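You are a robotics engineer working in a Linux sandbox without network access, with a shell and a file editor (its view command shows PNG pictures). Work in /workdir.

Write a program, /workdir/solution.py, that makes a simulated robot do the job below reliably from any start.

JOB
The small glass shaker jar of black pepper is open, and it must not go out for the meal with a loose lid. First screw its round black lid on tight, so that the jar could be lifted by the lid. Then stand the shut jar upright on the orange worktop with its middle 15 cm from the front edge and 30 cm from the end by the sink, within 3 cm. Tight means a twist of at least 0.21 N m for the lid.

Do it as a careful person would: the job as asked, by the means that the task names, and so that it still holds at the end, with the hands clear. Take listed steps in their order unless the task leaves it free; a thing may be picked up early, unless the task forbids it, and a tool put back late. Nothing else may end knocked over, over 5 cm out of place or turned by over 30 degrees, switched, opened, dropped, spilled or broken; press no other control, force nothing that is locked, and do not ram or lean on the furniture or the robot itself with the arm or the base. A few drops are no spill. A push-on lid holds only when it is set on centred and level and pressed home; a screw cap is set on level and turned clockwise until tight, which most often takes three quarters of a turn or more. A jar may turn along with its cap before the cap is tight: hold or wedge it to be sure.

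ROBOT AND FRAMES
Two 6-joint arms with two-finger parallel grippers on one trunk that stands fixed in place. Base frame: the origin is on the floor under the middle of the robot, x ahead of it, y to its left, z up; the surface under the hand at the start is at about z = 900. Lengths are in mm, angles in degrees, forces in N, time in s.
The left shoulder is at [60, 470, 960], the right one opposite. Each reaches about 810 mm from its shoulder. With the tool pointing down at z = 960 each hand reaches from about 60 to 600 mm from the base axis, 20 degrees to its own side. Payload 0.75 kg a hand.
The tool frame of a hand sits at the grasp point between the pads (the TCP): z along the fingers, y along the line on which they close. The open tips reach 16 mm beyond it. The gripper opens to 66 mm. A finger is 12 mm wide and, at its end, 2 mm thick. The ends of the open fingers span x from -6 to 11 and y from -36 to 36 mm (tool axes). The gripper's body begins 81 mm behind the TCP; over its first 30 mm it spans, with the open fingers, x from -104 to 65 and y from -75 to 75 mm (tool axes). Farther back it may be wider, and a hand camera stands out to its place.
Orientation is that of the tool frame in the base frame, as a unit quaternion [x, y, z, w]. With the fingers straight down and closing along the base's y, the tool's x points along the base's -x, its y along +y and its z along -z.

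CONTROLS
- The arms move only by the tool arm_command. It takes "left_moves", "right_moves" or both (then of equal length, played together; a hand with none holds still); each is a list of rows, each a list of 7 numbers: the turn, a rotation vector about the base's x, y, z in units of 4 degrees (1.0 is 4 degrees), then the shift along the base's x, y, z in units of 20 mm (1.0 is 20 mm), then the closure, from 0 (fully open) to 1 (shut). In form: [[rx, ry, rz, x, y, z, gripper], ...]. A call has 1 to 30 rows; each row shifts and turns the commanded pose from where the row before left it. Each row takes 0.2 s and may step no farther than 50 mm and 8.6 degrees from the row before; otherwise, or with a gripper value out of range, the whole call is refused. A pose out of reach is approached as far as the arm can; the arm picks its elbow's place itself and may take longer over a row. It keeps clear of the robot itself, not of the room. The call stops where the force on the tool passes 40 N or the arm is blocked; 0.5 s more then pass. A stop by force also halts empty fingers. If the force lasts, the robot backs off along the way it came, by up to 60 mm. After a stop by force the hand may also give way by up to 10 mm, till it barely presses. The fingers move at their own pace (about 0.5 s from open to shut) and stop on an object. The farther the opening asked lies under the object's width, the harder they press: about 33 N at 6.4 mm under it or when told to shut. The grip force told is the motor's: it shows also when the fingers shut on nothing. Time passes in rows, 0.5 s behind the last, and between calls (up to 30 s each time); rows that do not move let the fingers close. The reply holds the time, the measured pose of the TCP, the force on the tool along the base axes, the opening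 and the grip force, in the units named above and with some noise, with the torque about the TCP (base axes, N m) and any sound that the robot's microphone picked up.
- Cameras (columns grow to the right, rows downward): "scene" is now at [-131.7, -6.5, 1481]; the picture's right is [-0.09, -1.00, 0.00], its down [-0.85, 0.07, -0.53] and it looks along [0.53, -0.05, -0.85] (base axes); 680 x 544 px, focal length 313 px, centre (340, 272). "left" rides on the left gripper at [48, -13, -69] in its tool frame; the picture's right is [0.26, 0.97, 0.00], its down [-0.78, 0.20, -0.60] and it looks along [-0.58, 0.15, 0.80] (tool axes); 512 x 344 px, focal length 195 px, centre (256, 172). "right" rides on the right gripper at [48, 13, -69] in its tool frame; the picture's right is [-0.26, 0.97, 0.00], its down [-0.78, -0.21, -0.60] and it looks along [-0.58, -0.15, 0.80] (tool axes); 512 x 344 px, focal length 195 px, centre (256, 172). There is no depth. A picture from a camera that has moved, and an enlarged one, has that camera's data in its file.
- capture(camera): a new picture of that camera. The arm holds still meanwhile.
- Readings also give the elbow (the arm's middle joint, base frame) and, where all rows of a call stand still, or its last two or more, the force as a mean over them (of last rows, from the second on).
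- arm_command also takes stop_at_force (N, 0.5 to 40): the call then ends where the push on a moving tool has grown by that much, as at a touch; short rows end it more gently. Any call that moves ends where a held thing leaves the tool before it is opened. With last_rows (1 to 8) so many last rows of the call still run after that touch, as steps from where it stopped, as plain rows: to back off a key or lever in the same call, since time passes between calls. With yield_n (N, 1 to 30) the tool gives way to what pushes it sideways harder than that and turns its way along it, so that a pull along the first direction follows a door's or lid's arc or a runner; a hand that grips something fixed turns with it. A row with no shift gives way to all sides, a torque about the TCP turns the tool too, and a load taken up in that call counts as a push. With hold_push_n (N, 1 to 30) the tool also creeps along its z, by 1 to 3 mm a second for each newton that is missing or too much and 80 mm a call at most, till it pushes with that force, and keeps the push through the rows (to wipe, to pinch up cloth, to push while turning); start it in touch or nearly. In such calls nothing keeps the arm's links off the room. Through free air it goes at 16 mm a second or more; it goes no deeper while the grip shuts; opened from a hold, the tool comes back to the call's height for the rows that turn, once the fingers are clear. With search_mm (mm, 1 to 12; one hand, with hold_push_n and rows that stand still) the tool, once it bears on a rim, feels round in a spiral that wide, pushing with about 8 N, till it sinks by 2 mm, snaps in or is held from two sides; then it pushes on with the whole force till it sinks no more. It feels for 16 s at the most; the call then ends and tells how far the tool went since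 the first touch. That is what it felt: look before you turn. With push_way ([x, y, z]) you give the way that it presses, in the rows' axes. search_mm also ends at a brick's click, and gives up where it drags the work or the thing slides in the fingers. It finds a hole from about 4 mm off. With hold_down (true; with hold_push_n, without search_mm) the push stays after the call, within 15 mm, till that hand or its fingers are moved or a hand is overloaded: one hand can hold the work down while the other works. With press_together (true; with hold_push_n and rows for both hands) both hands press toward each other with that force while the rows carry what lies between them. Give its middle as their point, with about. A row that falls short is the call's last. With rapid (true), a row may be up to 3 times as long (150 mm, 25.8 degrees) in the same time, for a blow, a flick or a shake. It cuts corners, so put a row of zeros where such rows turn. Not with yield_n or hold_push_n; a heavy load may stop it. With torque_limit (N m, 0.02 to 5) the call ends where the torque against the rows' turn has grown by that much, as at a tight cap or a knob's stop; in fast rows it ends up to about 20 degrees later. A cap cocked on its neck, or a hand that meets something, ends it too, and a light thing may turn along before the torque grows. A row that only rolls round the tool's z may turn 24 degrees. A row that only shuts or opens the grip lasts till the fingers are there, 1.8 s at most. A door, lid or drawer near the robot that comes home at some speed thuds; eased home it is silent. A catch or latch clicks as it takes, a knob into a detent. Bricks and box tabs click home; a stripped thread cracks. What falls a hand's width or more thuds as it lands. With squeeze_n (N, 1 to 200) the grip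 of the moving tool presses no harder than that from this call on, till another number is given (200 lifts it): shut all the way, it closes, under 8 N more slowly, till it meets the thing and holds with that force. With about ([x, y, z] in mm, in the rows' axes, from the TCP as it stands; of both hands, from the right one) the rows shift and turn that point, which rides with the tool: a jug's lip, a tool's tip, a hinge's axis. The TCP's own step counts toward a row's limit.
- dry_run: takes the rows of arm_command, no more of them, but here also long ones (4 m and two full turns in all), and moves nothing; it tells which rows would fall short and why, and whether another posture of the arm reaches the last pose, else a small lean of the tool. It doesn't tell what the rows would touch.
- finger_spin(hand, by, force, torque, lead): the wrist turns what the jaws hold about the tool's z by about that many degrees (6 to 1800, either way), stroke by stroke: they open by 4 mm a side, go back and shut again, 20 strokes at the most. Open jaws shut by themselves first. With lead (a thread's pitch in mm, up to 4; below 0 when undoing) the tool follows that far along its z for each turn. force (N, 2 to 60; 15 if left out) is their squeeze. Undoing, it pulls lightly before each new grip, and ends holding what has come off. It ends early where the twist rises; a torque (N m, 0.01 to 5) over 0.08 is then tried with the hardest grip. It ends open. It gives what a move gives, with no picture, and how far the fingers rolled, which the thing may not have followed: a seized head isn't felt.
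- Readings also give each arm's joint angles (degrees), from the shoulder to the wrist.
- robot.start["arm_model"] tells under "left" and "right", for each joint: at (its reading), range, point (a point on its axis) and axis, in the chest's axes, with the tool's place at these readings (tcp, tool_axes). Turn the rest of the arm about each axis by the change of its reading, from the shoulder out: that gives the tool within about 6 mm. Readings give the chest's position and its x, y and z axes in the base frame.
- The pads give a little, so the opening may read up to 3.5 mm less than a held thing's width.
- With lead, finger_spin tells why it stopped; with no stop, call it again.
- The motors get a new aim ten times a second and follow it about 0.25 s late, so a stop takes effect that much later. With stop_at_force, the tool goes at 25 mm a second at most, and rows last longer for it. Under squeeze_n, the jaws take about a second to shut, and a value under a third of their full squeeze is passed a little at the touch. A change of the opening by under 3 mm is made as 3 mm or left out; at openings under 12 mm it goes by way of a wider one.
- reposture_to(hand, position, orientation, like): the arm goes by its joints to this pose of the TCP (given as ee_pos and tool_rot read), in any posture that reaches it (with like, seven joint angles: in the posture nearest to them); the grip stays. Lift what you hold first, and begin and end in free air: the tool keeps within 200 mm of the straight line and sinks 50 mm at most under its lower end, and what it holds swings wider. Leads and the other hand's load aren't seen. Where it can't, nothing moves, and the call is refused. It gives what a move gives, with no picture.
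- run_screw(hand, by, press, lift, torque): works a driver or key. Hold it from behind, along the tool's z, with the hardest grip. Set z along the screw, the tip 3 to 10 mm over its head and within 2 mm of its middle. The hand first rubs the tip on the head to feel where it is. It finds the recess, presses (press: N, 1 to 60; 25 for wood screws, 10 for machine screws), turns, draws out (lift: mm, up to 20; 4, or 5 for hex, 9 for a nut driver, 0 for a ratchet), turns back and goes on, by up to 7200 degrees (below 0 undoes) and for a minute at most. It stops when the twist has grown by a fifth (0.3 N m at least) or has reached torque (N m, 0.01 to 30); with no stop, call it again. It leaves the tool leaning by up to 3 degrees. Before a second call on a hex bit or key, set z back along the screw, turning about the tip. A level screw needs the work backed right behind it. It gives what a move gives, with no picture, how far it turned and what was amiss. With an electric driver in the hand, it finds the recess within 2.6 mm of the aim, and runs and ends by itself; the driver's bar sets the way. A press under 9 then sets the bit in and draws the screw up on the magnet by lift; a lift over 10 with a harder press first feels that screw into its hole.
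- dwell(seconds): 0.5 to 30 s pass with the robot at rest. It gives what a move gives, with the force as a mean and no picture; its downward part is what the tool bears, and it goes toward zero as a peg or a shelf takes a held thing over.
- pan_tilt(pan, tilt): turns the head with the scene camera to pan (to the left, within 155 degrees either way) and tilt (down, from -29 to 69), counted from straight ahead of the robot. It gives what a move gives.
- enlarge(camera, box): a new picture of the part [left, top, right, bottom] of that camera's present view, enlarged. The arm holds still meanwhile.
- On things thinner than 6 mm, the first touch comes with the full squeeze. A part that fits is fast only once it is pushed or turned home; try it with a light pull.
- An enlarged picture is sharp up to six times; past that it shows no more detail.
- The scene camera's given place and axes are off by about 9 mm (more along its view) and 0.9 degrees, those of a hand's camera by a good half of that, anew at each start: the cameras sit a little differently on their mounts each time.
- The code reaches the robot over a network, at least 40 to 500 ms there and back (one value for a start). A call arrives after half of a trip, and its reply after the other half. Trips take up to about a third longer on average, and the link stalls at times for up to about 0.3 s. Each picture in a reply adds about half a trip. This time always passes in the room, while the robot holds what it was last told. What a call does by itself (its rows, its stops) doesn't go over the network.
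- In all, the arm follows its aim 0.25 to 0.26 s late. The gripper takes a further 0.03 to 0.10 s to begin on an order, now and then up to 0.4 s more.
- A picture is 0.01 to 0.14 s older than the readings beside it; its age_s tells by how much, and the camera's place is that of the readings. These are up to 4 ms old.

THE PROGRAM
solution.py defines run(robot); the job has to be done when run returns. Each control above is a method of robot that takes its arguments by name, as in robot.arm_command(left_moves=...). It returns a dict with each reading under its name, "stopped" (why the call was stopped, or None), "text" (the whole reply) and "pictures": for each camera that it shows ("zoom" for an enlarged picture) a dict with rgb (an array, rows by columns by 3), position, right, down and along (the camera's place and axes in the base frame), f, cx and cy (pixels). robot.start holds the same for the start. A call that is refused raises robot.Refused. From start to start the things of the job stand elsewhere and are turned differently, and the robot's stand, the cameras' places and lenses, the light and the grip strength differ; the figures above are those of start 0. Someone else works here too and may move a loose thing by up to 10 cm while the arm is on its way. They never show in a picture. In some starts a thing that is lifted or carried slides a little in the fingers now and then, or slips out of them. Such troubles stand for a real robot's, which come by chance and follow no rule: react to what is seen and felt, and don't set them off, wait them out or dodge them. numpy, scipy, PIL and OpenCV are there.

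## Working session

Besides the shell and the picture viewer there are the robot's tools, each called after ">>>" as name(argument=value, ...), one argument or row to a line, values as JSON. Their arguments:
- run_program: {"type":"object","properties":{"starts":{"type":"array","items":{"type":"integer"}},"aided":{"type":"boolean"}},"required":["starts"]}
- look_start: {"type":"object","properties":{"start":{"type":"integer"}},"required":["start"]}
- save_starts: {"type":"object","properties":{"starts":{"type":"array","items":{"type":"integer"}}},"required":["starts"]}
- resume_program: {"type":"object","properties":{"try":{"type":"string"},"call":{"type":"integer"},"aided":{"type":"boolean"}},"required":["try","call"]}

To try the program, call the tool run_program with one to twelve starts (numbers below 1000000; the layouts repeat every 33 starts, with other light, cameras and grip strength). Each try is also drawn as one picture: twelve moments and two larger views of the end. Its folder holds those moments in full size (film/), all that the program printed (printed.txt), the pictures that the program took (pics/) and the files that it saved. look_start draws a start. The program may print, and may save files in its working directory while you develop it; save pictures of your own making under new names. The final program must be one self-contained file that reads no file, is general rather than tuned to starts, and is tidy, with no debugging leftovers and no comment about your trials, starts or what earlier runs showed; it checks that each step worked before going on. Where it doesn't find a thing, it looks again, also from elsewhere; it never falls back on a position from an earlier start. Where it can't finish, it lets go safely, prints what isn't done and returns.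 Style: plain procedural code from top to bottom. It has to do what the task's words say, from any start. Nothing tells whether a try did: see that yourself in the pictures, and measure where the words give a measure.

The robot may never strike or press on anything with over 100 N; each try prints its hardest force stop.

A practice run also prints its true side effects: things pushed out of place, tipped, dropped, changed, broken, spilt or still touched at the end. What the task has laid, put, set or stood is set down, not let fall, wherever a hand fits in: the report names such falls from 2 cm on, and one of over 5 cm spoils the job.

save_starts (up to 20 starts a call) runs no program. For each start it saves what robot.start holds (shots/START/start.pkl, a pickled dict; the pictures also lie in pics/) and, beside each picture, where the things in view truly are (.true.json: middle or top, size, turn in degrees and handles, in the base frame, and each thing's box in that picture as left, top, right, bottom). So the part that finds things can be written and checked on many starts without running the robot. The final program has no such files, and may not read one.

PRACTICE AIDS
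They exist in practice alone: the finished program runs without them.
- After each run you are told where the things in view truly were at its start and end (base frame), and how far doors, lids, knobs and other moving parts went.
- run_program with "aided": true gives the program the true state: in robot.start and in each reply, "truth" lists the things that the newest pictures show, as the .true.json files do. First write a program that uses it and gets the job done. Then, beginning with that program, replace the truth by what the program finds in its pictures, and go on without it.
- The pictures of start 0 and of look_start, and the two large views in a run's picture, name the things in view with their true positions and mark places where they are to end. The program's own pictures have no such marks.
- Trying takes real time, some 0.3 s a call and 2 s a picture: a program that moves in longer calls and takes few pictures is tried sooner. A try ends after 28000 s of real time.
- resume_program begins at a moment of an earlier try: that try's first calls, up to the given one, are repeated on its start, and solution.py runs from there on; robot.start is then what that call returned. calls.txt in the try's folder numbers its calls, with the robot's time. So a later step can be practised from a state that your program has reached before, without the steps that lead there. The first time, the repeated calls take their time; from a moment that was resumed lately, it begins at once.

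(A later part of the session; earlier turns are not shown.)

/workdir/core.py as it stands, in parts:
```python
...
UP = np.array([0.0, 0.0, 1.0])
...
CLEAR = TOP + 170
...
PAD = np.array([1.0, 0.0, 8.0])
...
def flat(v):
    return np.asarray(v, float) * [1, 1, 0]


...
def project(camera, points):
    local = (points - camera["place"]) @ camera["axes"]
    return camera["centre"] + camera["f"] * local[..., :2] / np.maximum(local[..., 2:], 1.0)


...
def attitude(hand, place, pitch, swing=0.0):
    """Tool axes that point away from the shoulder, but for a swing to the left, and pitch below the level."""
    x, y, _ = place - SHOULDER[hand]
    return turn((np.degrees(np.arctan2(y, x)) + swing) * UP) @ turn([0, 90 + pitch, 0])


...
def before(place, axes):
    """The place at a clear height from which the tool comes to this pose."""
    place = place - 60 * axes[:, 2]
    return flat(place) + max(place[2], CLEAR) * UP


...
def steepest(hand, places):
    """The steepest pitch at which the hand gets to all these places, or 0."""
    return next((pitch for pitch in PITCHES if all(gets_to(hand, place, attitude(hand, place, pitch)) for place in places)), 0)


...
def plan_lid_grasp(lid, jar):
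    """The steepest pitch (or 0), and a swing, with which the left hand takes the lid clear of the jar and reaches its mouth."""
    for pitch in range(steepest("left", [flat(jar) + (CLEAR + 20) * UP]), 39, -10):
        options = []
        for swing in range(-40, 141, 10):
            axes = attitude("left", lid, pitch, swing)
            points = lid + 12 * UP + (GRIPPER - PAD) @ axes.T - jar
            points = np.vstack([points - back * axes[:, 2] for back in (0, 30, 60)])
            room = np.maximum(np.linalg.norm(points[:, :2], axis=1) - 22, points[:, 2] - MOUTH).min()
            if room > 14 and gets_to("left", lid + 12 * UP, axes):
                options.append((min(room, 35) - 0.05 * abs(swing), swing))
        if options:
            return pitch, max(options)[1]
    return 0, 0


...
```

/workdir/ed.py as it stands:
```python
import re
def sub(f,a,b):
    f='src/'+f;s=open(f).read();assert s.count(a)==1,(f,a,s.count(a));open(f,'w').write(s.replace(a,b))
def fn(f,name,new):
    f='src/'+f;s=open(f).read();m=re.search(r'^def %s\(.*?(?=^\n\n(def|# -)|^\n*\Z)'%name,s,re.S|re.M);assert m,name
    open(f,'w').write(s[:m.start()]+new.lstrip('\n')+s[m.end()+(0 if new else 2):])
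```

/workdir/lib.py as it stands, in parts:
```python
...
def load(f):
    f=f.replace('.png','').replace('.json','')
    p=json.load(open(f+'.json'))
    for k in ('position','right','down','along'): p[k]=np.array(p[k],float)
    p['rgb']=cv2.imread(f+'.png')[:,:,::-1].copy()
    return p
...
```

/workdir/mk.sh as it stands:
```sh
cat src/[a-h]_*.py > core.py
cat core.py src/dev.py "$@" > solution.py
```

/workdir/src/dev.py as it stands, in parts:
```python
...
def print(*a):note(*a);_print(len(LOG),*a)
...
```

>>> run_program(
  starts=[311,312,313,314,315,316,317,318,319,320,321],
)

```text
start 311: the program ran to its end; ended at 477 s after 411 calls; force stops 0; side effects: none; picture: runs/035_start311/film.png
truly, at the start (base frame, mm): spice jar middle [514.0, 109.0, 950.0], turned 122.0 degrees; right end of the worktop top [760.0, -70.0, 900.0], turned -90.0 degrees; lid middle [430.0, 93.0, 909.0], turned -90.0 degrees; gherkin piece middle [679.0, 641.0, 929.0], turned -108.0 degrees; gherkin bowl middle [685.0, 643.0, 920.0], turned -90.0 degrees; gherkin piece middle [695.0, 631.0, 926.0], turned -119.0 degrees; kitchen scale tare button middle [664.0, 935.0, 919.0], slid to -0.0 (shut 0.0, open 2.0); anchovy fillet middle [674.0, 576.0, 914.0], turned -90.0 degrees; gherkin piece middle [704.0, 632.0, 932.0], turned -114.0 degrees
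truly, at the end (base frame, mm): spice jar middle [499.0, -100.0, 950.0], turned 93.0 degrees; right end of the worktop top [760.0, -70.0, 900.0], turned -90.0 degrees; olive bowl middle [690.0, 460.0, 920.0], turned -90.0 degrees; anchovy dish middle [679.0, 565.0, 911.0], turned -90.0 degrees
truly, parts that move: kitchen scale tare button slides from 0 (shut) to 2 (open) mm: -0 at the start, -0 to -0 on the way, -0 at the end; top right unit drawer slides from 0 (shut) to 475 (open) mm: 0 at the start, 0 to 0 on the way, 0 at the end; second right unit drawer slides from 0 (shut) to 475 (open) mm: 0 at the start, 0 to 0 on the way, 0 at the end
The lid holds against a twist of 0.42 N m.
Done: the lid is tight and the jar stands at its place.

start 312: the program ran to its end; ended at 319 s after 331 calls; force stops 0; side effects: none; picture: runs/035_start312/film.png
truly, at the start (base frame, mm): spice jar middle [462.0, 160.0, 950.0], turned -92.0 degrees; right end of the worktop top [710.0, -20.0, 900.0], turned -90.0 degrees; lid middle [380.0, 108.0, 909.0], turned -90.0 degrees; top right unit drawer middle [543.0, -100.0, 780.0], slid to 0.0 (shut 0.0, open 475.0)
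truly, at the end (base frame, mm): spice jar middle [450.0, -49.0, 950.0], turned -112.0 degrees; right end of the worktop top [710.0, -20.0, 900.0], turned -90.0 degrees; olive middle [639.0, 529.0, 926.0], turned -11.0 degrees; olive bowl middle [640.0, 510.0, 920.0], turned -90.0 degrees; olive middle [661.0, 508.0, 926.0], turned -92.0 degrees; steel cup middle [659.0, 441.0, 916.0], turned -90.0 degrees; anchovy dish middle [629.0, 615.0, 911.0], turned -90.0 degrees; anchovy fillet middle [629.0, 609.0, 912.0], turned -93.0 degrees; mayonnaise bowl middle [694.0, 565.0, 923.0], turned -90.0 degrees
truly, parts that move: top right unit drawer slides from 0 (shut) to 475 (open) mm: 0 at the start, 0 to 0 on the way, 0 at the end; second right unit drawer slides from 0 (shut) to 475 (open) mm: 0 at the start, 0 to 0 on the way, 0 at the end
The lid holds against a twist of 0.44 N m.
Done: the lid is tight and the jar stands at its place.

start 313: the program ran to its end; ended at 435 s after 361 calls; force stops 0; side effects: none; picture: runs/035_start313/film.png
truly, at the start (base frame, mm): spice jar middle [320.0, 113.0, 950.0], turned -132.0 degrees; right end of the worktop top [660.0, -170.0, 900.0], turned -90.0 degrees; lid middle [330.0, 40.0, 909.0], turned -90.0 degrees; olive middle [579.0, 359.0, 927.0], turned -82.0 degrees; steel cup middle [609.0, 291.0, 916.0], turned -90.0 degrees; olive bowl middle [590.0, 360.0, 920.0], turned -90.0 degrees; olive middle [598.0, 362.0, 921.0], turned -96.0 degrees; olive middle [611.0, 358.0, 926.0], turned -93.0 degrees; top right unit drawer middle [493.0, -250.0, 780.0], slid to 0.0 (shut 0.0, open 475.0); anchovy fillet middle [565.0, 460.0, 912.0], turned -91.0 degrees; wooden spoon middle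 [665.0, 105.0, 908.0], turned 10.0 degrees; mint bowl middle [663.0, 337.0, 920.0], turned -90.0 degrees; mixing bowl middle [660.0, -80.0, 950.0], turned -90.0 degrees; anchovy fillet middle [587.0, 452.0, 909.0], turned -93.0 degrees; anchovy fillet middle [584.0, 456.0, 914.0], turned -90.0 degrees; anchovy fillet middle [579.0, 459.0, 912.0], turned -93.0 degrees
truly, at the end (base frame, mm): spice jar middle [320.0, 113.0, 950.0], turned -132.0 degrees; right end of the worktop top [660.0, -170.0, 900.0], turned -90.0 degrees; anchovy fillet middle [574.0, 476.0, 914.0], turned -90.0 degrees; anchovy dish middle [579.0, 465.0, 911.0], turned -90.0 degrees; anchovy fillet middle [579.0, 459.0, 912.0], turned -93.0 degrees; gherkin bowl middle [585.0, 543.0, 920.0], turned -90.0 degrees; olive middle [589.0, 378.0, 926.0], turned -11.0 degrees; olive bowl middle [590.0, 360.0, 920.0], turned -90.0 degrees; olive middle [611.0, 358.0, 926.0], turned -93.0 degrees; chilli sauce dish middle [642.0, 544.0, 957.0], turned -90.0 degrees; garlic dish middle [650.0, 459.0, 956.0], turned -90.0 degrees; mayonnaise bowl middle [644.0, 415.0, 923.0], turned -90.0 degrees; onion bowl middle [651.0, 503.0, 923.0], turned -90.0 degrees; steel cup middle [609.0, 291.0, 916.0], turned -90.0 degrees; celery bowl middle [646.0, 593.0, 923.0], turned -90.0 degrees; mint bowl middle [663.0, 337.0, 920.0], turned -90.0 degrees
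truly, parts that move: top right unit drawer slides from 0 (shut) to 475 (open) mm: 0 at the start, 0 to 0 on the way, 0 at the end
Letting go and looking again: the lid is no longer where it was
Letting go and looking again: the lid is no longer where it was
Letting go and looking again: the lid is no longer where it was
Letting go and looking again: the lid is no longer where it was
Letting go and looking again: the lid is no longer where it was
Letting go and looking again: the lid is no longer where it was
Letting go and looking again: the lid is no longer where it was
Letting go and looking again: the lid is no longer where it was
Letting go and looking again: the lid is no longer where it was
Letting go and looking again: the lid is no longer where it was
Letting go and looking again: the lid is no longer where it was
Letting go and looking again: the lid is no longer where it was
Letting go and looking again: the lid is no longer where it was
Letting go and looking again: the lid is no longer where it was
Letting go and looking again: the lid is no longer where it was
Letting go and looking again: the lid is no longer where it was
Letting go and looking again: the lid is no longer where it was
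Letting go and looking again: the lid is no longer where it was
Letting go and looking again: the lid is no longer where it was
Letting go and looking again: the lid is no longer where it was
Letting go and looking again: the lid is no longer where it was
Letting go and looking again: the lid is no longer where it was
Letting go and looking again: the lid is no longer where it was
Letting go and looking again: the lid is no longer where it was
Not done: the lid is not screwed tight, and the jar has not been stood at its place.

start 314: the program ran to its end; ended at 300 s after 320 calls; force stops 0; side effects: none; picture: runs/035_start314/film.png
truly, at the start (base frame, mm): spice jar middle [432.0, 350.0, 950.0], turned -77.0 degrees; right end of the worktop top [710.0, 80.0, 900.0], turned -90.0 degrees; lid middle [380.0, 286.0, 909.0], turned -90.0 degrees
truly, at the end (base frame, mm): spice jar middle [451.0, 48.0, 950.0], turned -107.0 degrees; right end of the worktop top [710.0, 80.0, 900.0], turned -90.0 degrees; olive bowl middle [640.0, 610.0, 920.0], turned -90.0 degrees; steel cup middle [659.0, 541.0, 916.0], turned -90.0 degrees
truly, parts that move: top right unit drawer slides from 0 (shut) to 475 (open) mm: 0 at the start, 0 to 0 on the way, 0 at the end; second right unit drawer slides from 0 (shut) to 475 (open) mm: 0 at the start, 0 to 0 on the way, 0 at the end
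The lid holds against a twist of 0.40 N m.
Done: the lid is tight and the jar stands at its place.

start 315: the program ran to its end; ended at 293 s after 312 calls; force stops 0; side effects: none; picture: runs/035_start315/film.png
truly, at the start (base frame, mm): spice jar middle [390.0, 286.0, 950.0], turned -132.0 degrees; right end of the worktop top [660.0, 30.0, 900.0], turned -90.0 degrees; lid middle [330.0, 107.0, 909.0], turned -90.0 degrees; steel cup middle [609.0, 491.0, 916.0], turned -90.0 degrees
truly, at the end (base frame, mm): spice jar middle [402.0, -1.0, 950.0], turned -157.0 degrees; right end of the worktop top [660.0, 30.0, 900.0], turned -90.0 degrees; olive middle [589.0, 579.0, 926.0], turned -11.0 degrees; olive bowl middle [590.0, 560.0, 920.0], turned -90.0 degrees; steel cup middle [609.0, 491.0, 916.0], turned -90.0 degrees; anchovy dish middle [579.0, 665.0, 911.0], turned -90.0 degrees; anchovy fillet middle [579.0, 659.0, 912.0], turned -93.0 degrees; mint bowl middle [663.0, 537.0, 920.0], turned -90.0 degrees; mayonnaise bowl middle [644.0, 615.0, 923.0], turned -90.0 degrees; garlic dish middle [650.0, 660.0, 956.0], turned -90.0 degrees; gherkin bowl middle [585.0, 743.0, 920.0], turned -90.0 degrees
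truly, parts that move: top right unit drawer slides from 0 (shut) to 475 (open) mm: 0 at the start, 0 to 0 on the way, 0 at the end; second right unit drawer slides from 0 (shut) to 475 (open) mm: 0 at the start, 0 to 0 on the way, 0 at the end
The lid holds against a twist of 0.42 N m.
Done: the lid is tight and the jar stands at its place.

start 316: the program ran to its end; ended at 318 s after 326 calls; force stops 0; side effects: none; picture: runs/035_start316/film.png
truly, at the start (base frame, mm): spice jar middle [364.0, 298.0, 950.0], turned 4.0 degrees; right end of the worktop top [710.0, 30.0, 900.0], turned -90.0 degrees; lid middle [380.0, 107.0, 909.0], turned -90.0 degrees; steel cup middle [659.0, 491.0, 916.0], turned -90.0 degrees; olive bowl middle [640.0, 560.0, 920.0], turned -90.0 degrees; olive middle [639.0, 579.0, 926.0], turned -11.0 degrees; olive middle [661.0, 558.0, 926.0], turned -92.0 degrees
truly, at the end (base frame, mm): spice jar middle [451.0, -2.0, 950.0], turned -19.0 degrees; right end of the worktop top [710.0, 30.0, 900.0], turned -90.0 degrees; olive bowl middle [640.0, 560.0, 920.0], turned -90.0 degrees; steel cup middle [659.0, 491.0, 916.0], turned -90.0 degrees; anchovy dish middle [629.0, 665.0, 911.0], turned -90.0 degrees; anchovy fillet middle [629.0, 659.0, 912.0], turned -93.0 degrees
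truly, parts that move: top right unit drawer slides from 0 (shut) to 475 (open) mm: 0 at the start, 0 to 0 on the way, 0 at the end; second right unit drawer slides from 0 (shut) to 475 (open) mm: 0 at the start, 0 to 0 on the way, 0 at the end
The lid holds against a twist of 0.43 N m.
Done: the lid is tight and the jar stands at its place.

start 317: the program ran to its end; ended at 405 s after 331 calls; force stops 0; side effects: none; picture: runs/035_start317/film.png
truly, at the start (base frame, mm): spice jar middle [416.0, 153.0, 950.0], turned 90.0 degrees; right end of the worktop top [760.0, -70.0, 900.0], turned -90.0 degrees; lid middle [430.0, 24.0, 909.0], turned -90.0 degrees
truly, at the end (base frame, mm): spice jar middle [499.0, -100.0, 950.0], turned 70.0 degrees; right end of the worktop top [760.0, -70.0, 900.0], turned -90.0 degrees; olive bowl middle [690.0, 460.0, 920.0], turned -90.0 degrees
truly, parts that move: top right unit drawer slides from 0 (shut) to 475 (open) mm: 0 at the start, 0 to 0 on the way, 0 at the end; second right unit drawer slides from 0 (shut) to 475 (open) mm: 0 at the start, 0 to 0 on the way, 0 at the end
The lid holds against a twist of 0.40 N m.
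Done: the lid is tight and the jar stands at its place.

start 318: the program ran to its end; ended at 305 s after 287 calls; force stops 0; side effects: none; picture: runs/035_start318/film.png
truly, at the start (base frame, mm): spice jar middle [349.0, 158.0, 950.0], turned 63.0 degrees; right end of the worktop top [660.0, 30.0, 900.0], turned -90.0 degrees; lid middle [297.0, 50.0, 909.0], turned -90.0 degrees; mixing bowl middle [660.0, 120.0, 950.0], turned -90.0 degrees
truly, at the end (base frame, mm): spice jar middle [400.0, -2.0, 950.0], turned 35.0 degrees; right end of the worktop top [660.0, 30.0, 900.0], turned -90.0 degrees; olive middle [589.0, 579.0, 926.0], turned -11.0 degrees; olive bowl middle [590.0, 560.0, 920.0], turned -90.0 degrees; steel cup middle [609.0, 491.0, 916.0], turned -90.0 degrees; anchovy dish middle [579.0, 665.0, 911.0], turned -90.0 degrees; anchovy fillet middle [579.0, 659.0, 912.0], turned -93.0 degrees; mint bowl middle [663.0, 537.0, 920.0], turned -90.0 degrees; mayonnaise bowl middle [644.0, 615.0, 923.0], turned -90.0 degrees; garlic dish middle [650.0, 660.0, 956.0], turned -90.0 degrees
truly, parts that move: top right unit drawer slides from 0 (shut) to 475 (open) mm: 0 at the start, 0 to 0 on the way, 0 at the end; second right unit drawer slides from 0 (shut) to 475 (open) mm: 0 at the start, 0 to 0 on the way, 0 at the end
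The lid holds against a twist of 0.39 N m.
The lid holds against a twist of 0.67 N m.
Done: the lid is tight and the jar stands at its place.

start 319: the program ran to its end; ended at 274 s after 288 calls; force stops 0; side effects: none; picture: runs/035_start319/film.png
truly, at the start (base frame, mm): spice jar middle [353.0, 222.0, 950.0], turned -116.0 degrees; right end of the worktop top [660.0, 30.0, 900.0], turned -90.0 degrees; olive middle [593.0, 537.0, 931.0], turned 0.0 degrees; olive middle [579.0, 559.0, 927.0], turned -82.0 degrees; steel cup middle [609.0, 491.0, 916.0], turned -90.0 degrees; olive bowl middle [590.0, 560.0, 920.0], turned -90.0 degrees; olive middle [589.0, 579.0, 926.0], turned -11.0 degrees; olive middle [598.0, 562.0, 921.0], turned -96.0 degrees; olive middle [611.0, 558.0, 926.0], turned -92.0 degrees; lid middle [330.0, 100.0, 909.0], turned -90.0 degrees; mint bowl middle [663.0, 537.0, 920.0], turned -90.0 degrees; wooden spoon middle [665.0, 305.0, 908.0], turned 10.0 degrees; anchovy fillet middle [579.0, 659.0, 912.0], turned -93.0 degrees; anchovy dish middle [579.0, 665.0, 911.0], turned -90.0 degrees; mayonnaise bowl middle [644.0, 615.0, 923.0], turned -90.0 degrees; garlic dish middle [650.0, 660.0, 956.0], turned -90.0 degrees
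truly, at the end (base frame, mm): spice jar middle [401.0, -2.0, 950.0], turned -132.0 degrees; right end of the worktop top [660.0, 30.0, 900.0], turned -90.0 degrees; olive bowl middle [590.0, 560.0, 920.0], turned -90.0 degrees; steel cup middle [609.0, 491.0, 916.0], turned -90.0 degrees; anchovy dish middle [579.0, 665.0, 911.0], turned -90.0 degrees; mint bowl middle [663.0, 537.0, 920.0], turned -90.0 degrees; mayonnaise bowl middle [644.0, 615.0, 923.0], turned -90.0 degrees; garlic dish middle [650.0, 660.0, 956.0], turned -90.0 degrees; gherkin bowl middle [585.0, 743.0, 920.0], turned -90.0 degrees
truly, parts that move: top right unit drawer slides from 0 (shut) to 475 (open) mm: 0 at the start, 0 to 0 on the way, 0 at the end; second right unit drawer slides from 0 (shut) to 475 (open) mm: 0 at the start, 0 to 0 on the way, 0 at the end
The lid holds against a twist of 0.39 N m.
Done: the lid is tight and the jar stands at its place.

start 320: the program ran to its end; ended at 320 s after 317 calls; force stops 0; side effects: none; picture: runs/035_start320/film.png
truly, at the start (base frame, mm): spice jar middle [348.0, 238.0, 950.0], turned 101.0 degrees; right end of the worktop top [660.0, 30.0, 900.0], turned -90.0 degrees; olive middle [593.0, 537.0, 931.0], turned 0.0 degrees; olive middle [579.0, 559.0, 927.0], turned -82.0 degrees; steel cup middle [609.0, 491.0, 916.0], turned -90.0 degrees; olive bowl middle [590.0, 560.0, 920.0], turned -90.0 degrees; olive middle [589.0, 579.0, 926.0], turned -11.0 degrees; olive middle [598.0, 562.0, 921.0], turned -96.0 degrees; olive middle [611.0, 558.0, 926.0], turned -92.0 degrees; lid middle [330.0, 153.0, 909.0], turned -90.0 degrees; mint bowl middle [663.0, 537.0, 920.0], turned -90.0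 degrees; anchovy fillet middle [586.0, 652.0, 909.0], turned -93.0 degrees; anchovy fillet middle [584.0, 656.0, 914.0], turned -90.0 degrees; anchovy fillet middle [579.0, 659.0, 912.0], turned -93.0 degrees; anchovy dish middle [579.0, 665.0, 911.0], turned -90.0 degrees; anchovy fillet middle [583.0, 669.0, 913.0], turned -88.0 degrees
truly, at the end (base frame, mm): spice jar middle [398.0, -3.0, 950.0], turned 80.0 degrees; right end of the worktop top [660.0, 30.0, 900.0], turned -90.0 degrees; olive bowl middle [590.0, 560.0, 920.0], turned -90.0 degrees; steel cup middle [609.0, 491.0, 916.0], turned -90.0 degrees; anchovy fillet middle [579.0, 659.0, 912.0], turned -93.0 degrees; anchovy dish middle [579.0, 665.0, 911.0], turned -90.0 degrees; mint bowl middle [663.0, 537.0, 920.0], turned -90.0 degrees; mayonnaise bowl middle [644.0, 615.0, 923.0], turned -90.0 degrees; garlic dish middle [650.0, 660.0, 956.0], turned -90.0 degrees; gherkin bowl middle [585.0, 743.0, 920.0], turned -90.0 degrees; onion bowl middle [651.0, 703.0, 923.0], turned -90.0 degrees; wooden spoon middle [665.0, 305.0, 908.0], turned 10.0 degrees
truly, parts that move: top right unit drawer slides from 0 (shut) to 475 (open) mm: 0 at the start, 0 to 0 on the way, 0 at the end; second right unit drawer slides from 0 (shut) to 475 (open) mm: 0 at the start, 0 to 0 on the way, 0 at the end
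The lid holds against a twist of 0.41 N m.
Done: the lid is tight and the jar stands at its place.

start 321: the program ran to its end; ended at 533 s after 495 calls; force stops 0; side effects: none; picture: runs/035_start321/film.png
truly, at the start (base frame, mm): spice jar middle [502.0, 113.0, 950.0], turned 97.0 degrees; right end of the worktop top [760.0, -70.0, 900.0], turned -90.0 degrees; lid middle [430.0, 38.0, 909.0], turned -90.0 degrees
truly, at the end (base frame, mm): spice jar middle [502.0, -97.0, 950.0], turned 82.0 degrees; right end of the worktop top [760.0, -70.0, 900.0], turned -90.0 degrees; olive bowl middle [690.0, 460.0, 920.0], turned -90.0 degrees; lid middle [502.0, -97.0, 995.0], turned -47.0 degrees; anchovy dish middle [679.0, 565.0, 911.0], turned -90.0 degrees; anchovy fillet middle [679.0, 559.0, 912.0], turned -93.0 degrees
truly, parts that move: top right unit drawer slides from 0 (shut) to 475 (open) mm: 0 at the start, 0 to 0 on the way, 0 at the end; second right unit drawer slides from 0 (shut) to 475 (open) mm: 0 at the start, 0 to 0 on the way, 0 at the end
The lid holds against a twist of 0.41 N m.
Done: the lid is tight and the jar stands at its place.
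```

```bash
cd /workdir && ls runs/035_start313/pics | grep png | tr '\n' ' '; cat > mont.py <<'E'
import sys,glob,cv2,numpy as np
d,a,b=sys.argv[1],int(sys.argv[2]),int(sys.argv[3])
fs=[f for f in sorted(glob.glob(f'runs/{d}/pics/*.png')) if a<=int(f.split('/')[-1].split('_')[0])<=b]
T=[]
for f in fs:
    im=cv2.imread(f);s=450/im.shape[1];im=cv2.resize(im,None,fx=s,fy=s,interpolation=cv2.INTER_AREA)
    t=np.zeros((360,450,3),np.uint8);t[:min(360,im.shape[0])]=im[:360]
    cv2.putText(t,f.split('/')[-1],(4,18),0,0.55,(255,255,0),1);T.append(t)
while len(T)%3:T.append(0*T[0])
cv2.imwrite('mont.png',np.vstack([np.hstack(T[i:i+3]) for i in range(0,len(T),3)]))
E
```

```text
000_left.png 000_right.png 000_scene.png 006_scene.png 007_zoom.png 008_zoom.png 009_zoom.png 010_zoom.png 011_zoom.png 012_zoom.png 013_zoom.png 017_left.png 022_right.png 024_scene.png 025_zoom.png 026_scene.png 027_zoom.png 028_zoom.png 029_scene.png 030_zoom.png 033_left.png 037_left.png 038_zoom.png 046_scene.png 047_zoom.png 048_zoom.png 049_scene.png 050_zoom.png 054_left.png 055_zoom.png 062_scene.png 063_zoom.png 064_zoom.png 065_scene.png 066_zoom.png 070_left.png 071_zoom.png 078_scene.png 079_zoom.png 080_zoom.png 081_scene.png 082_zoom.png 086_left.png 087_zoom.png 094_scene.png 095_zoom.png 096_zoom.png 097_scene.png 098_zoom.png 102_left.png 103_zoom.png 110_scene.png 111_zoom.png 112_zoom.png 113_scene.png 114_zoom.png 117_left.png 118_zoom.png 126_scene.png 127_zoom.png 128_zoom.png 129_scene.png 130_zoom.png 133_left.png 134_zoom.png 142_scene.png 143_zoom.png 144_zoom.png 145_scene.png 146_zoom.png 149_left.png 150_zoom.png 157_scene.png 158_zoom.png 159_zoom.png 160_scene.png 161_zoom.png 164_left.png 165_zoom.png 172_scene.png 173_zoom.png 174_zoom.png 175_scene.png 176_zoom.png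 179_left.png 180_zoom.png 187_scene.png 188_zoom.png 189_zoom.png 190_scene.png 191_zoom.png 194_left.png 195_zoom.png 202_scene.png 203_zoom.png 204_zoom.png 205_scene.png 206_zoom.png 209_left.png 210_zoom.png 217_scene.png 218_zoom.png 219_zoom.png 220_scene.png 221_zoom.png 224_left.png 225_zoom.png 232_scene.png 233_zoom.png 234_zoom.png 235_scene.png 236_zoom.png 239_left.png 240_zoom.png 247_scene.png 248_zoom.png 249_zoom.png 250_scene.png 251_zoom.png 254_left.png 255_zoom.png 262_scene.png 263_zoom.png 264_zoom.png 265_scene.png 266_zoom.png 269_left.png 270_zoom.png 277_scene.png 278_zoom.png 279_zoom.png 280_scene.png 281_zoom.png 284_left.png 285_zoom.png 292_scene.png 293_zoom.png 294_zoom.png 295_scene.png 296_zoom.png 299_left.png 300_zoom.png 306_scene.png 307_zoom.png 308_zoom.png 309_scene.png 310_zoom.png 313_left.png 314_zoom.png 320_scene.png 321_zoom.png 322_zoom.png 323_scene.png 324_zoom.png 327_left.png 328_zoom.png 334_scene.png 335_zoom.png 336_zoom.png 337_scene.png 338_zoom.png 341_left.png 342_zoom.png 348_scene.png 349_zoom.png 350_zoom.png 351_scene.png 352_zoom.png 355_left.png 356_zoom.png 362_scene.png 363_zoom.png 364_zoom.png 365_scene.png 366_zoom.png 369_left.png 370_zoom.png 376_scene.png 377_zoom.png 378_zoom.png 379_scene.png 380_zoom.png 383_left.png 384_zoom.png 
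```

View /workdir/runs/035_start313/film.png

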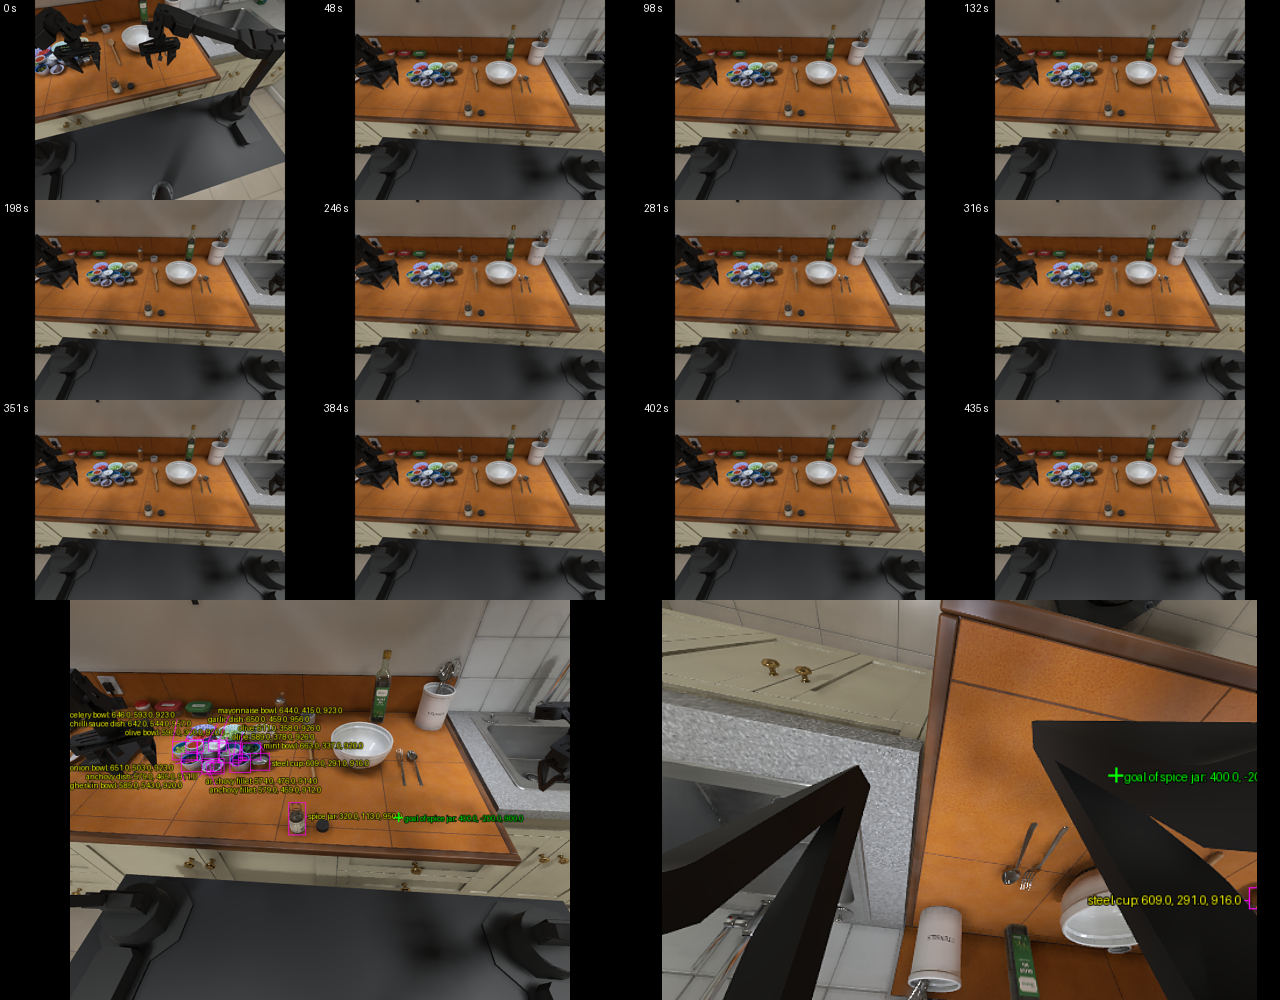

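```bash
cd /workdir && python3 mont.py 035_start313 30 55
```

```text
(no output)
```

View /workdir/mont.png

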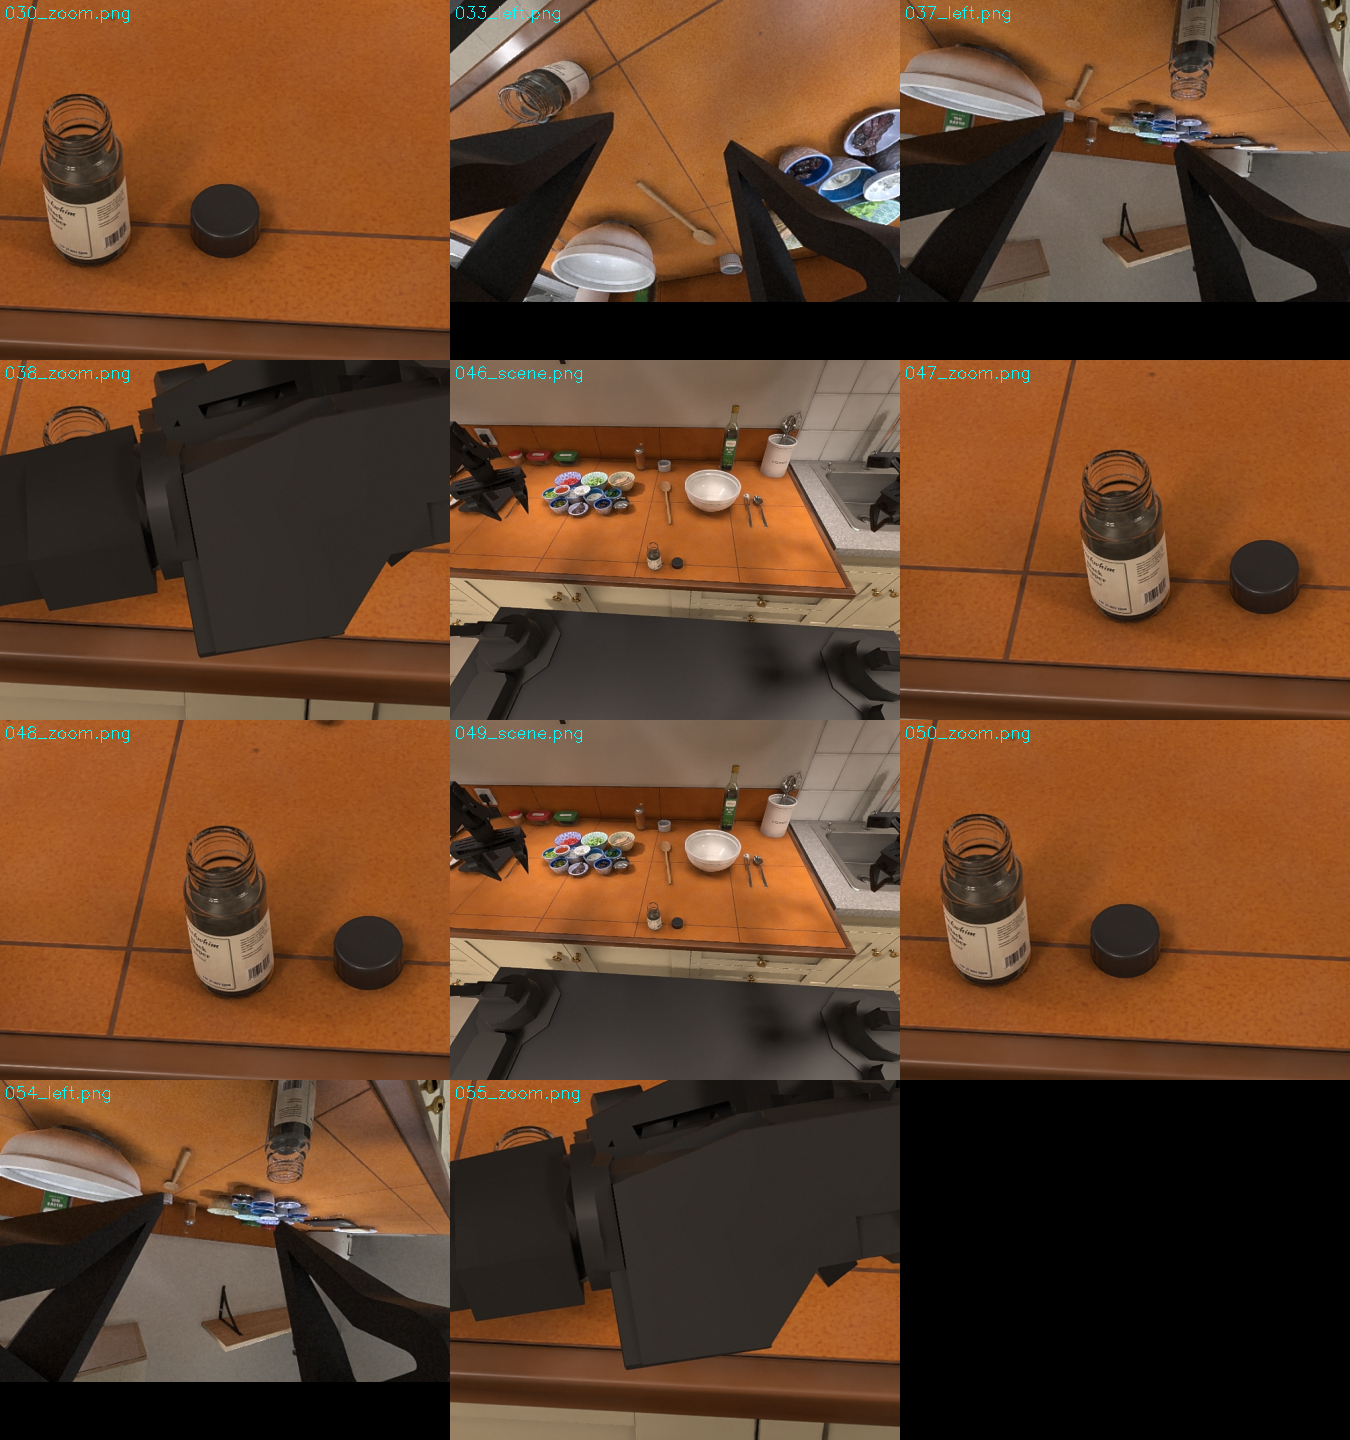

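```bash
cd /workdir && cat > plans.py <<'E'
import numpy as np,json,glob,collections
from core import *
np.set_printoptions(precision=0,suppress=True)
def cam(place,axes):
    A=np.array([[0.26,0.97,0],[-0.78,0.2,-0.6],[-0.58,0.15,0.8]]).T
    return dict(place=place+axes@[48,-13,-69],axes=axes@A,f=195,centre=np.array([256,172]))
def show(name,lid,jar):
    p,s=plan_lid_grasp(lid,jar)
    if not p: print(name,lid[:2],jar[:2],'move jar');return
    ax=attitude('left',lid,p,s);g=lid+12*UP-ax@PAD
    print(name,lid[:2],jar[:2],p,s,project(cam(before(g,ax),ax),lid),project(cam(g-45*ax[:,2],ax),lid))
for n in range(33):
    T={}
    for f in glob.glob(f'shots/{n}/pics/*.true.json'):
        d=json.load(open(f));d=d if isinstance(d,list) else d.get('things',d)
        for t in d:T[t['name']]=t
    if 'lid' in T and 'spice jar' in T:
        k='centre' if 'centre' in T['lid'] else 'middle'
        show(n,np.array([*T['lid'][k][:2],900.]),np.array([*T['spice jar'][k][:2],900.]))
for d in(-12,-6,0,6,12):
  for e in (-10,0,10):show('313',np.array([330+e,40+d,900.]),np.array([320+e,113+d,900.]))
E
python3 plans.py
```

```text
0 [414.  50.] [427. 232.] 80 0 [261.  62.] [257. 110.]
1 [430. -14.] [406.  64.] move jar
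2 [364.  50.] [308. 125.] move jar
3 [330. 176.] [314. 250.] 90 110 [256.  80.] [257. 113.]
4 [298.   0.] [292. 125.] 80 60 [261.  62.] [257. 110.]
5 [330. 147.] [342. 355.] 90 0 [256.  80.] [257. 113.]
6 [330. 116.] [303. 328.] 90 0 [256.  80.] [257. 113.]
7 [380. 170.] [361. 245.] 90 110 [256.  80.] [257. 113.]
8 [330.  15.] [373.  87.] 70 70 [266.  43.] [258. 108.]
9 [380.  32.] [471. 139.] 70 0 [266.  43.] [258. 108.]
10 [330. 158.] [327. 288.] 90 0 [256.  80.] [257. 113.]
11 [330. 192.] [390. 279.] 90 60 [256.  80.] [257. 113.]
12 [380.  69.] [425. 175.] 80 70 [261.  62.] [257. 110.]
13 [380.  19.] [404. 139.] 80 0 [261.  62.] [257. 110.]
14 [430.  93.] [514. 109.] 60 10 [272.  19.] [259. 106.]
15 [380. 108.] [462. 160.] 70 30 [266.  43.] [258. 108.]
16 [330.  40.] [320. 113.] 40 80 [290. -48.] [260. 102.]
17 [380. 286.] [432. 350.] 90 40 [256.  80.] [257. 113.]
18 [330. 107.] [390. 286.] 90 0 [256.  80.] [257. 113.]
19 [380. 107.] [364. 298.] 90 0 [256.  80.] [257. 113.]
20 [430.  24.] [416. 153.] 70 0 [266.  43.] [258. 108.]
21 [297.  50.] [349. 158.] 90 -10 [256.  80.] [257. 113.]
22 [330. 100.] [353. 222.] 90 0 [256.  80.] [257. 113.]
23 [330. 153.] [348. 238.] 90 90 [256.  80.] [257. 113.]
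24 [430.  38.] [502. 113.] 60 30 [272.  19.] [259. 106.]
25 [292.  50.] [325. 143.] 90 90 [256.  80.] [257. 113.]
26 [330.  30.] [405.  72.] 70 80 [266.  43.] [258. 108.]
27 [330. 103.] [376. 227.] 90 0 [256.  80.] [257. 113.]
28 [427.   0.] [351. 157.] 70 0 [266.  43.] [258. 108.]
29 [330. 140.] [400. 232.] 90 -30 [256.  80.] [257. 113.]
30 [ 330. -112.] [357.  71.] 60 0 [272.  19.] [259. 106.]
31 [346. 100.] [469. 282.] 80 0 [261.  62.] [257. 110.]
32 [330. 142.] [291. 286.] 90 0 [256.  80.] [257. 113.]
313 [320.  28.] [310. 101.] 40 80 [290. -48.] [260. 102.]
313 [330.  28.] [320. 101.] 40 80 [290. -48.] [260. 102.]
313 [340.  28.] [330. 101.] 40 80 [290. -48.] [260. 102.]
313 [320.  34.] [310. 107.] 40 80 [290. -48.] [260. 102.]
313 [330.  34.] [320. 107.] 40 80 [290. -48.] [260. 102.]
313 [340.  34.] [330. 107.] 40 80 [290. -48.] [260. 102.]
313 [320.  40.] [310. 113.] 90 130 [256.  80.] [257. 113.]
313 [330.  40.] [320. 113.] 40 80 [290. -48.] [260. 102.]
313 [340.  40.] [330. 113.] 40 80 [290. -48.] [260. 102.]
313 [320.  46.] [310. 119.] 90 130 [256.  80.] [257. 113.]
313 [330.  46.] [320. 119.] 90 130 [256.  80.] [257. 113.]
313 [340.  46.] [330. 119.] 40 80 [290. -48.] [260. 102.]
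313 [320.  52.] [310. 125.] 90 130 [256.  80.] [257. 113.]
313 [330.  52.] [320. 125.] 90 130 [256.  80.] [257. 113.]
313 [340.  52.] [330. 125.] 90 120 [256.  80.] [257. 113.]
```

```bash
cd /workdir && python3 - <<'E'
from ed import *
sub('f_steps.py','''reaches its mouth."""
    for pitch in range(steepest("left", [flat(jar) + (CLEAR + 20) * UP]), 39, -10):
        options = []
        for swing in range(-40, 141, 10):''','''reaches its mouth.

    A hand that leans far may swing only a little, or neither camera would see the lid."""
    for pitch in range(steepest("left", [flat(jar) + (CLEAR + 20) * UP]), 39, -10):
        options = []
        for swing in range(-40, 141 if pitch > 60 else 41, 10):''')
E
sh mk.sh && cp core.py solution.py && python3 plans.py | awk '{print $1,$(NF-5),$(NF-4),$(NF-1),$NF}' | grep -c jar; python3 plans.py | grep jar | head -5
```

```text
12
1 [430. -14.] [406.  64.] move jar
2 [364.  50.] [308. 125.] move jar
16 [330.  40.] [320. 113.] move jar
313 [320.  28.] [310. 101.] move jar
313 [330.  28.] [320. 101.] move jar
```

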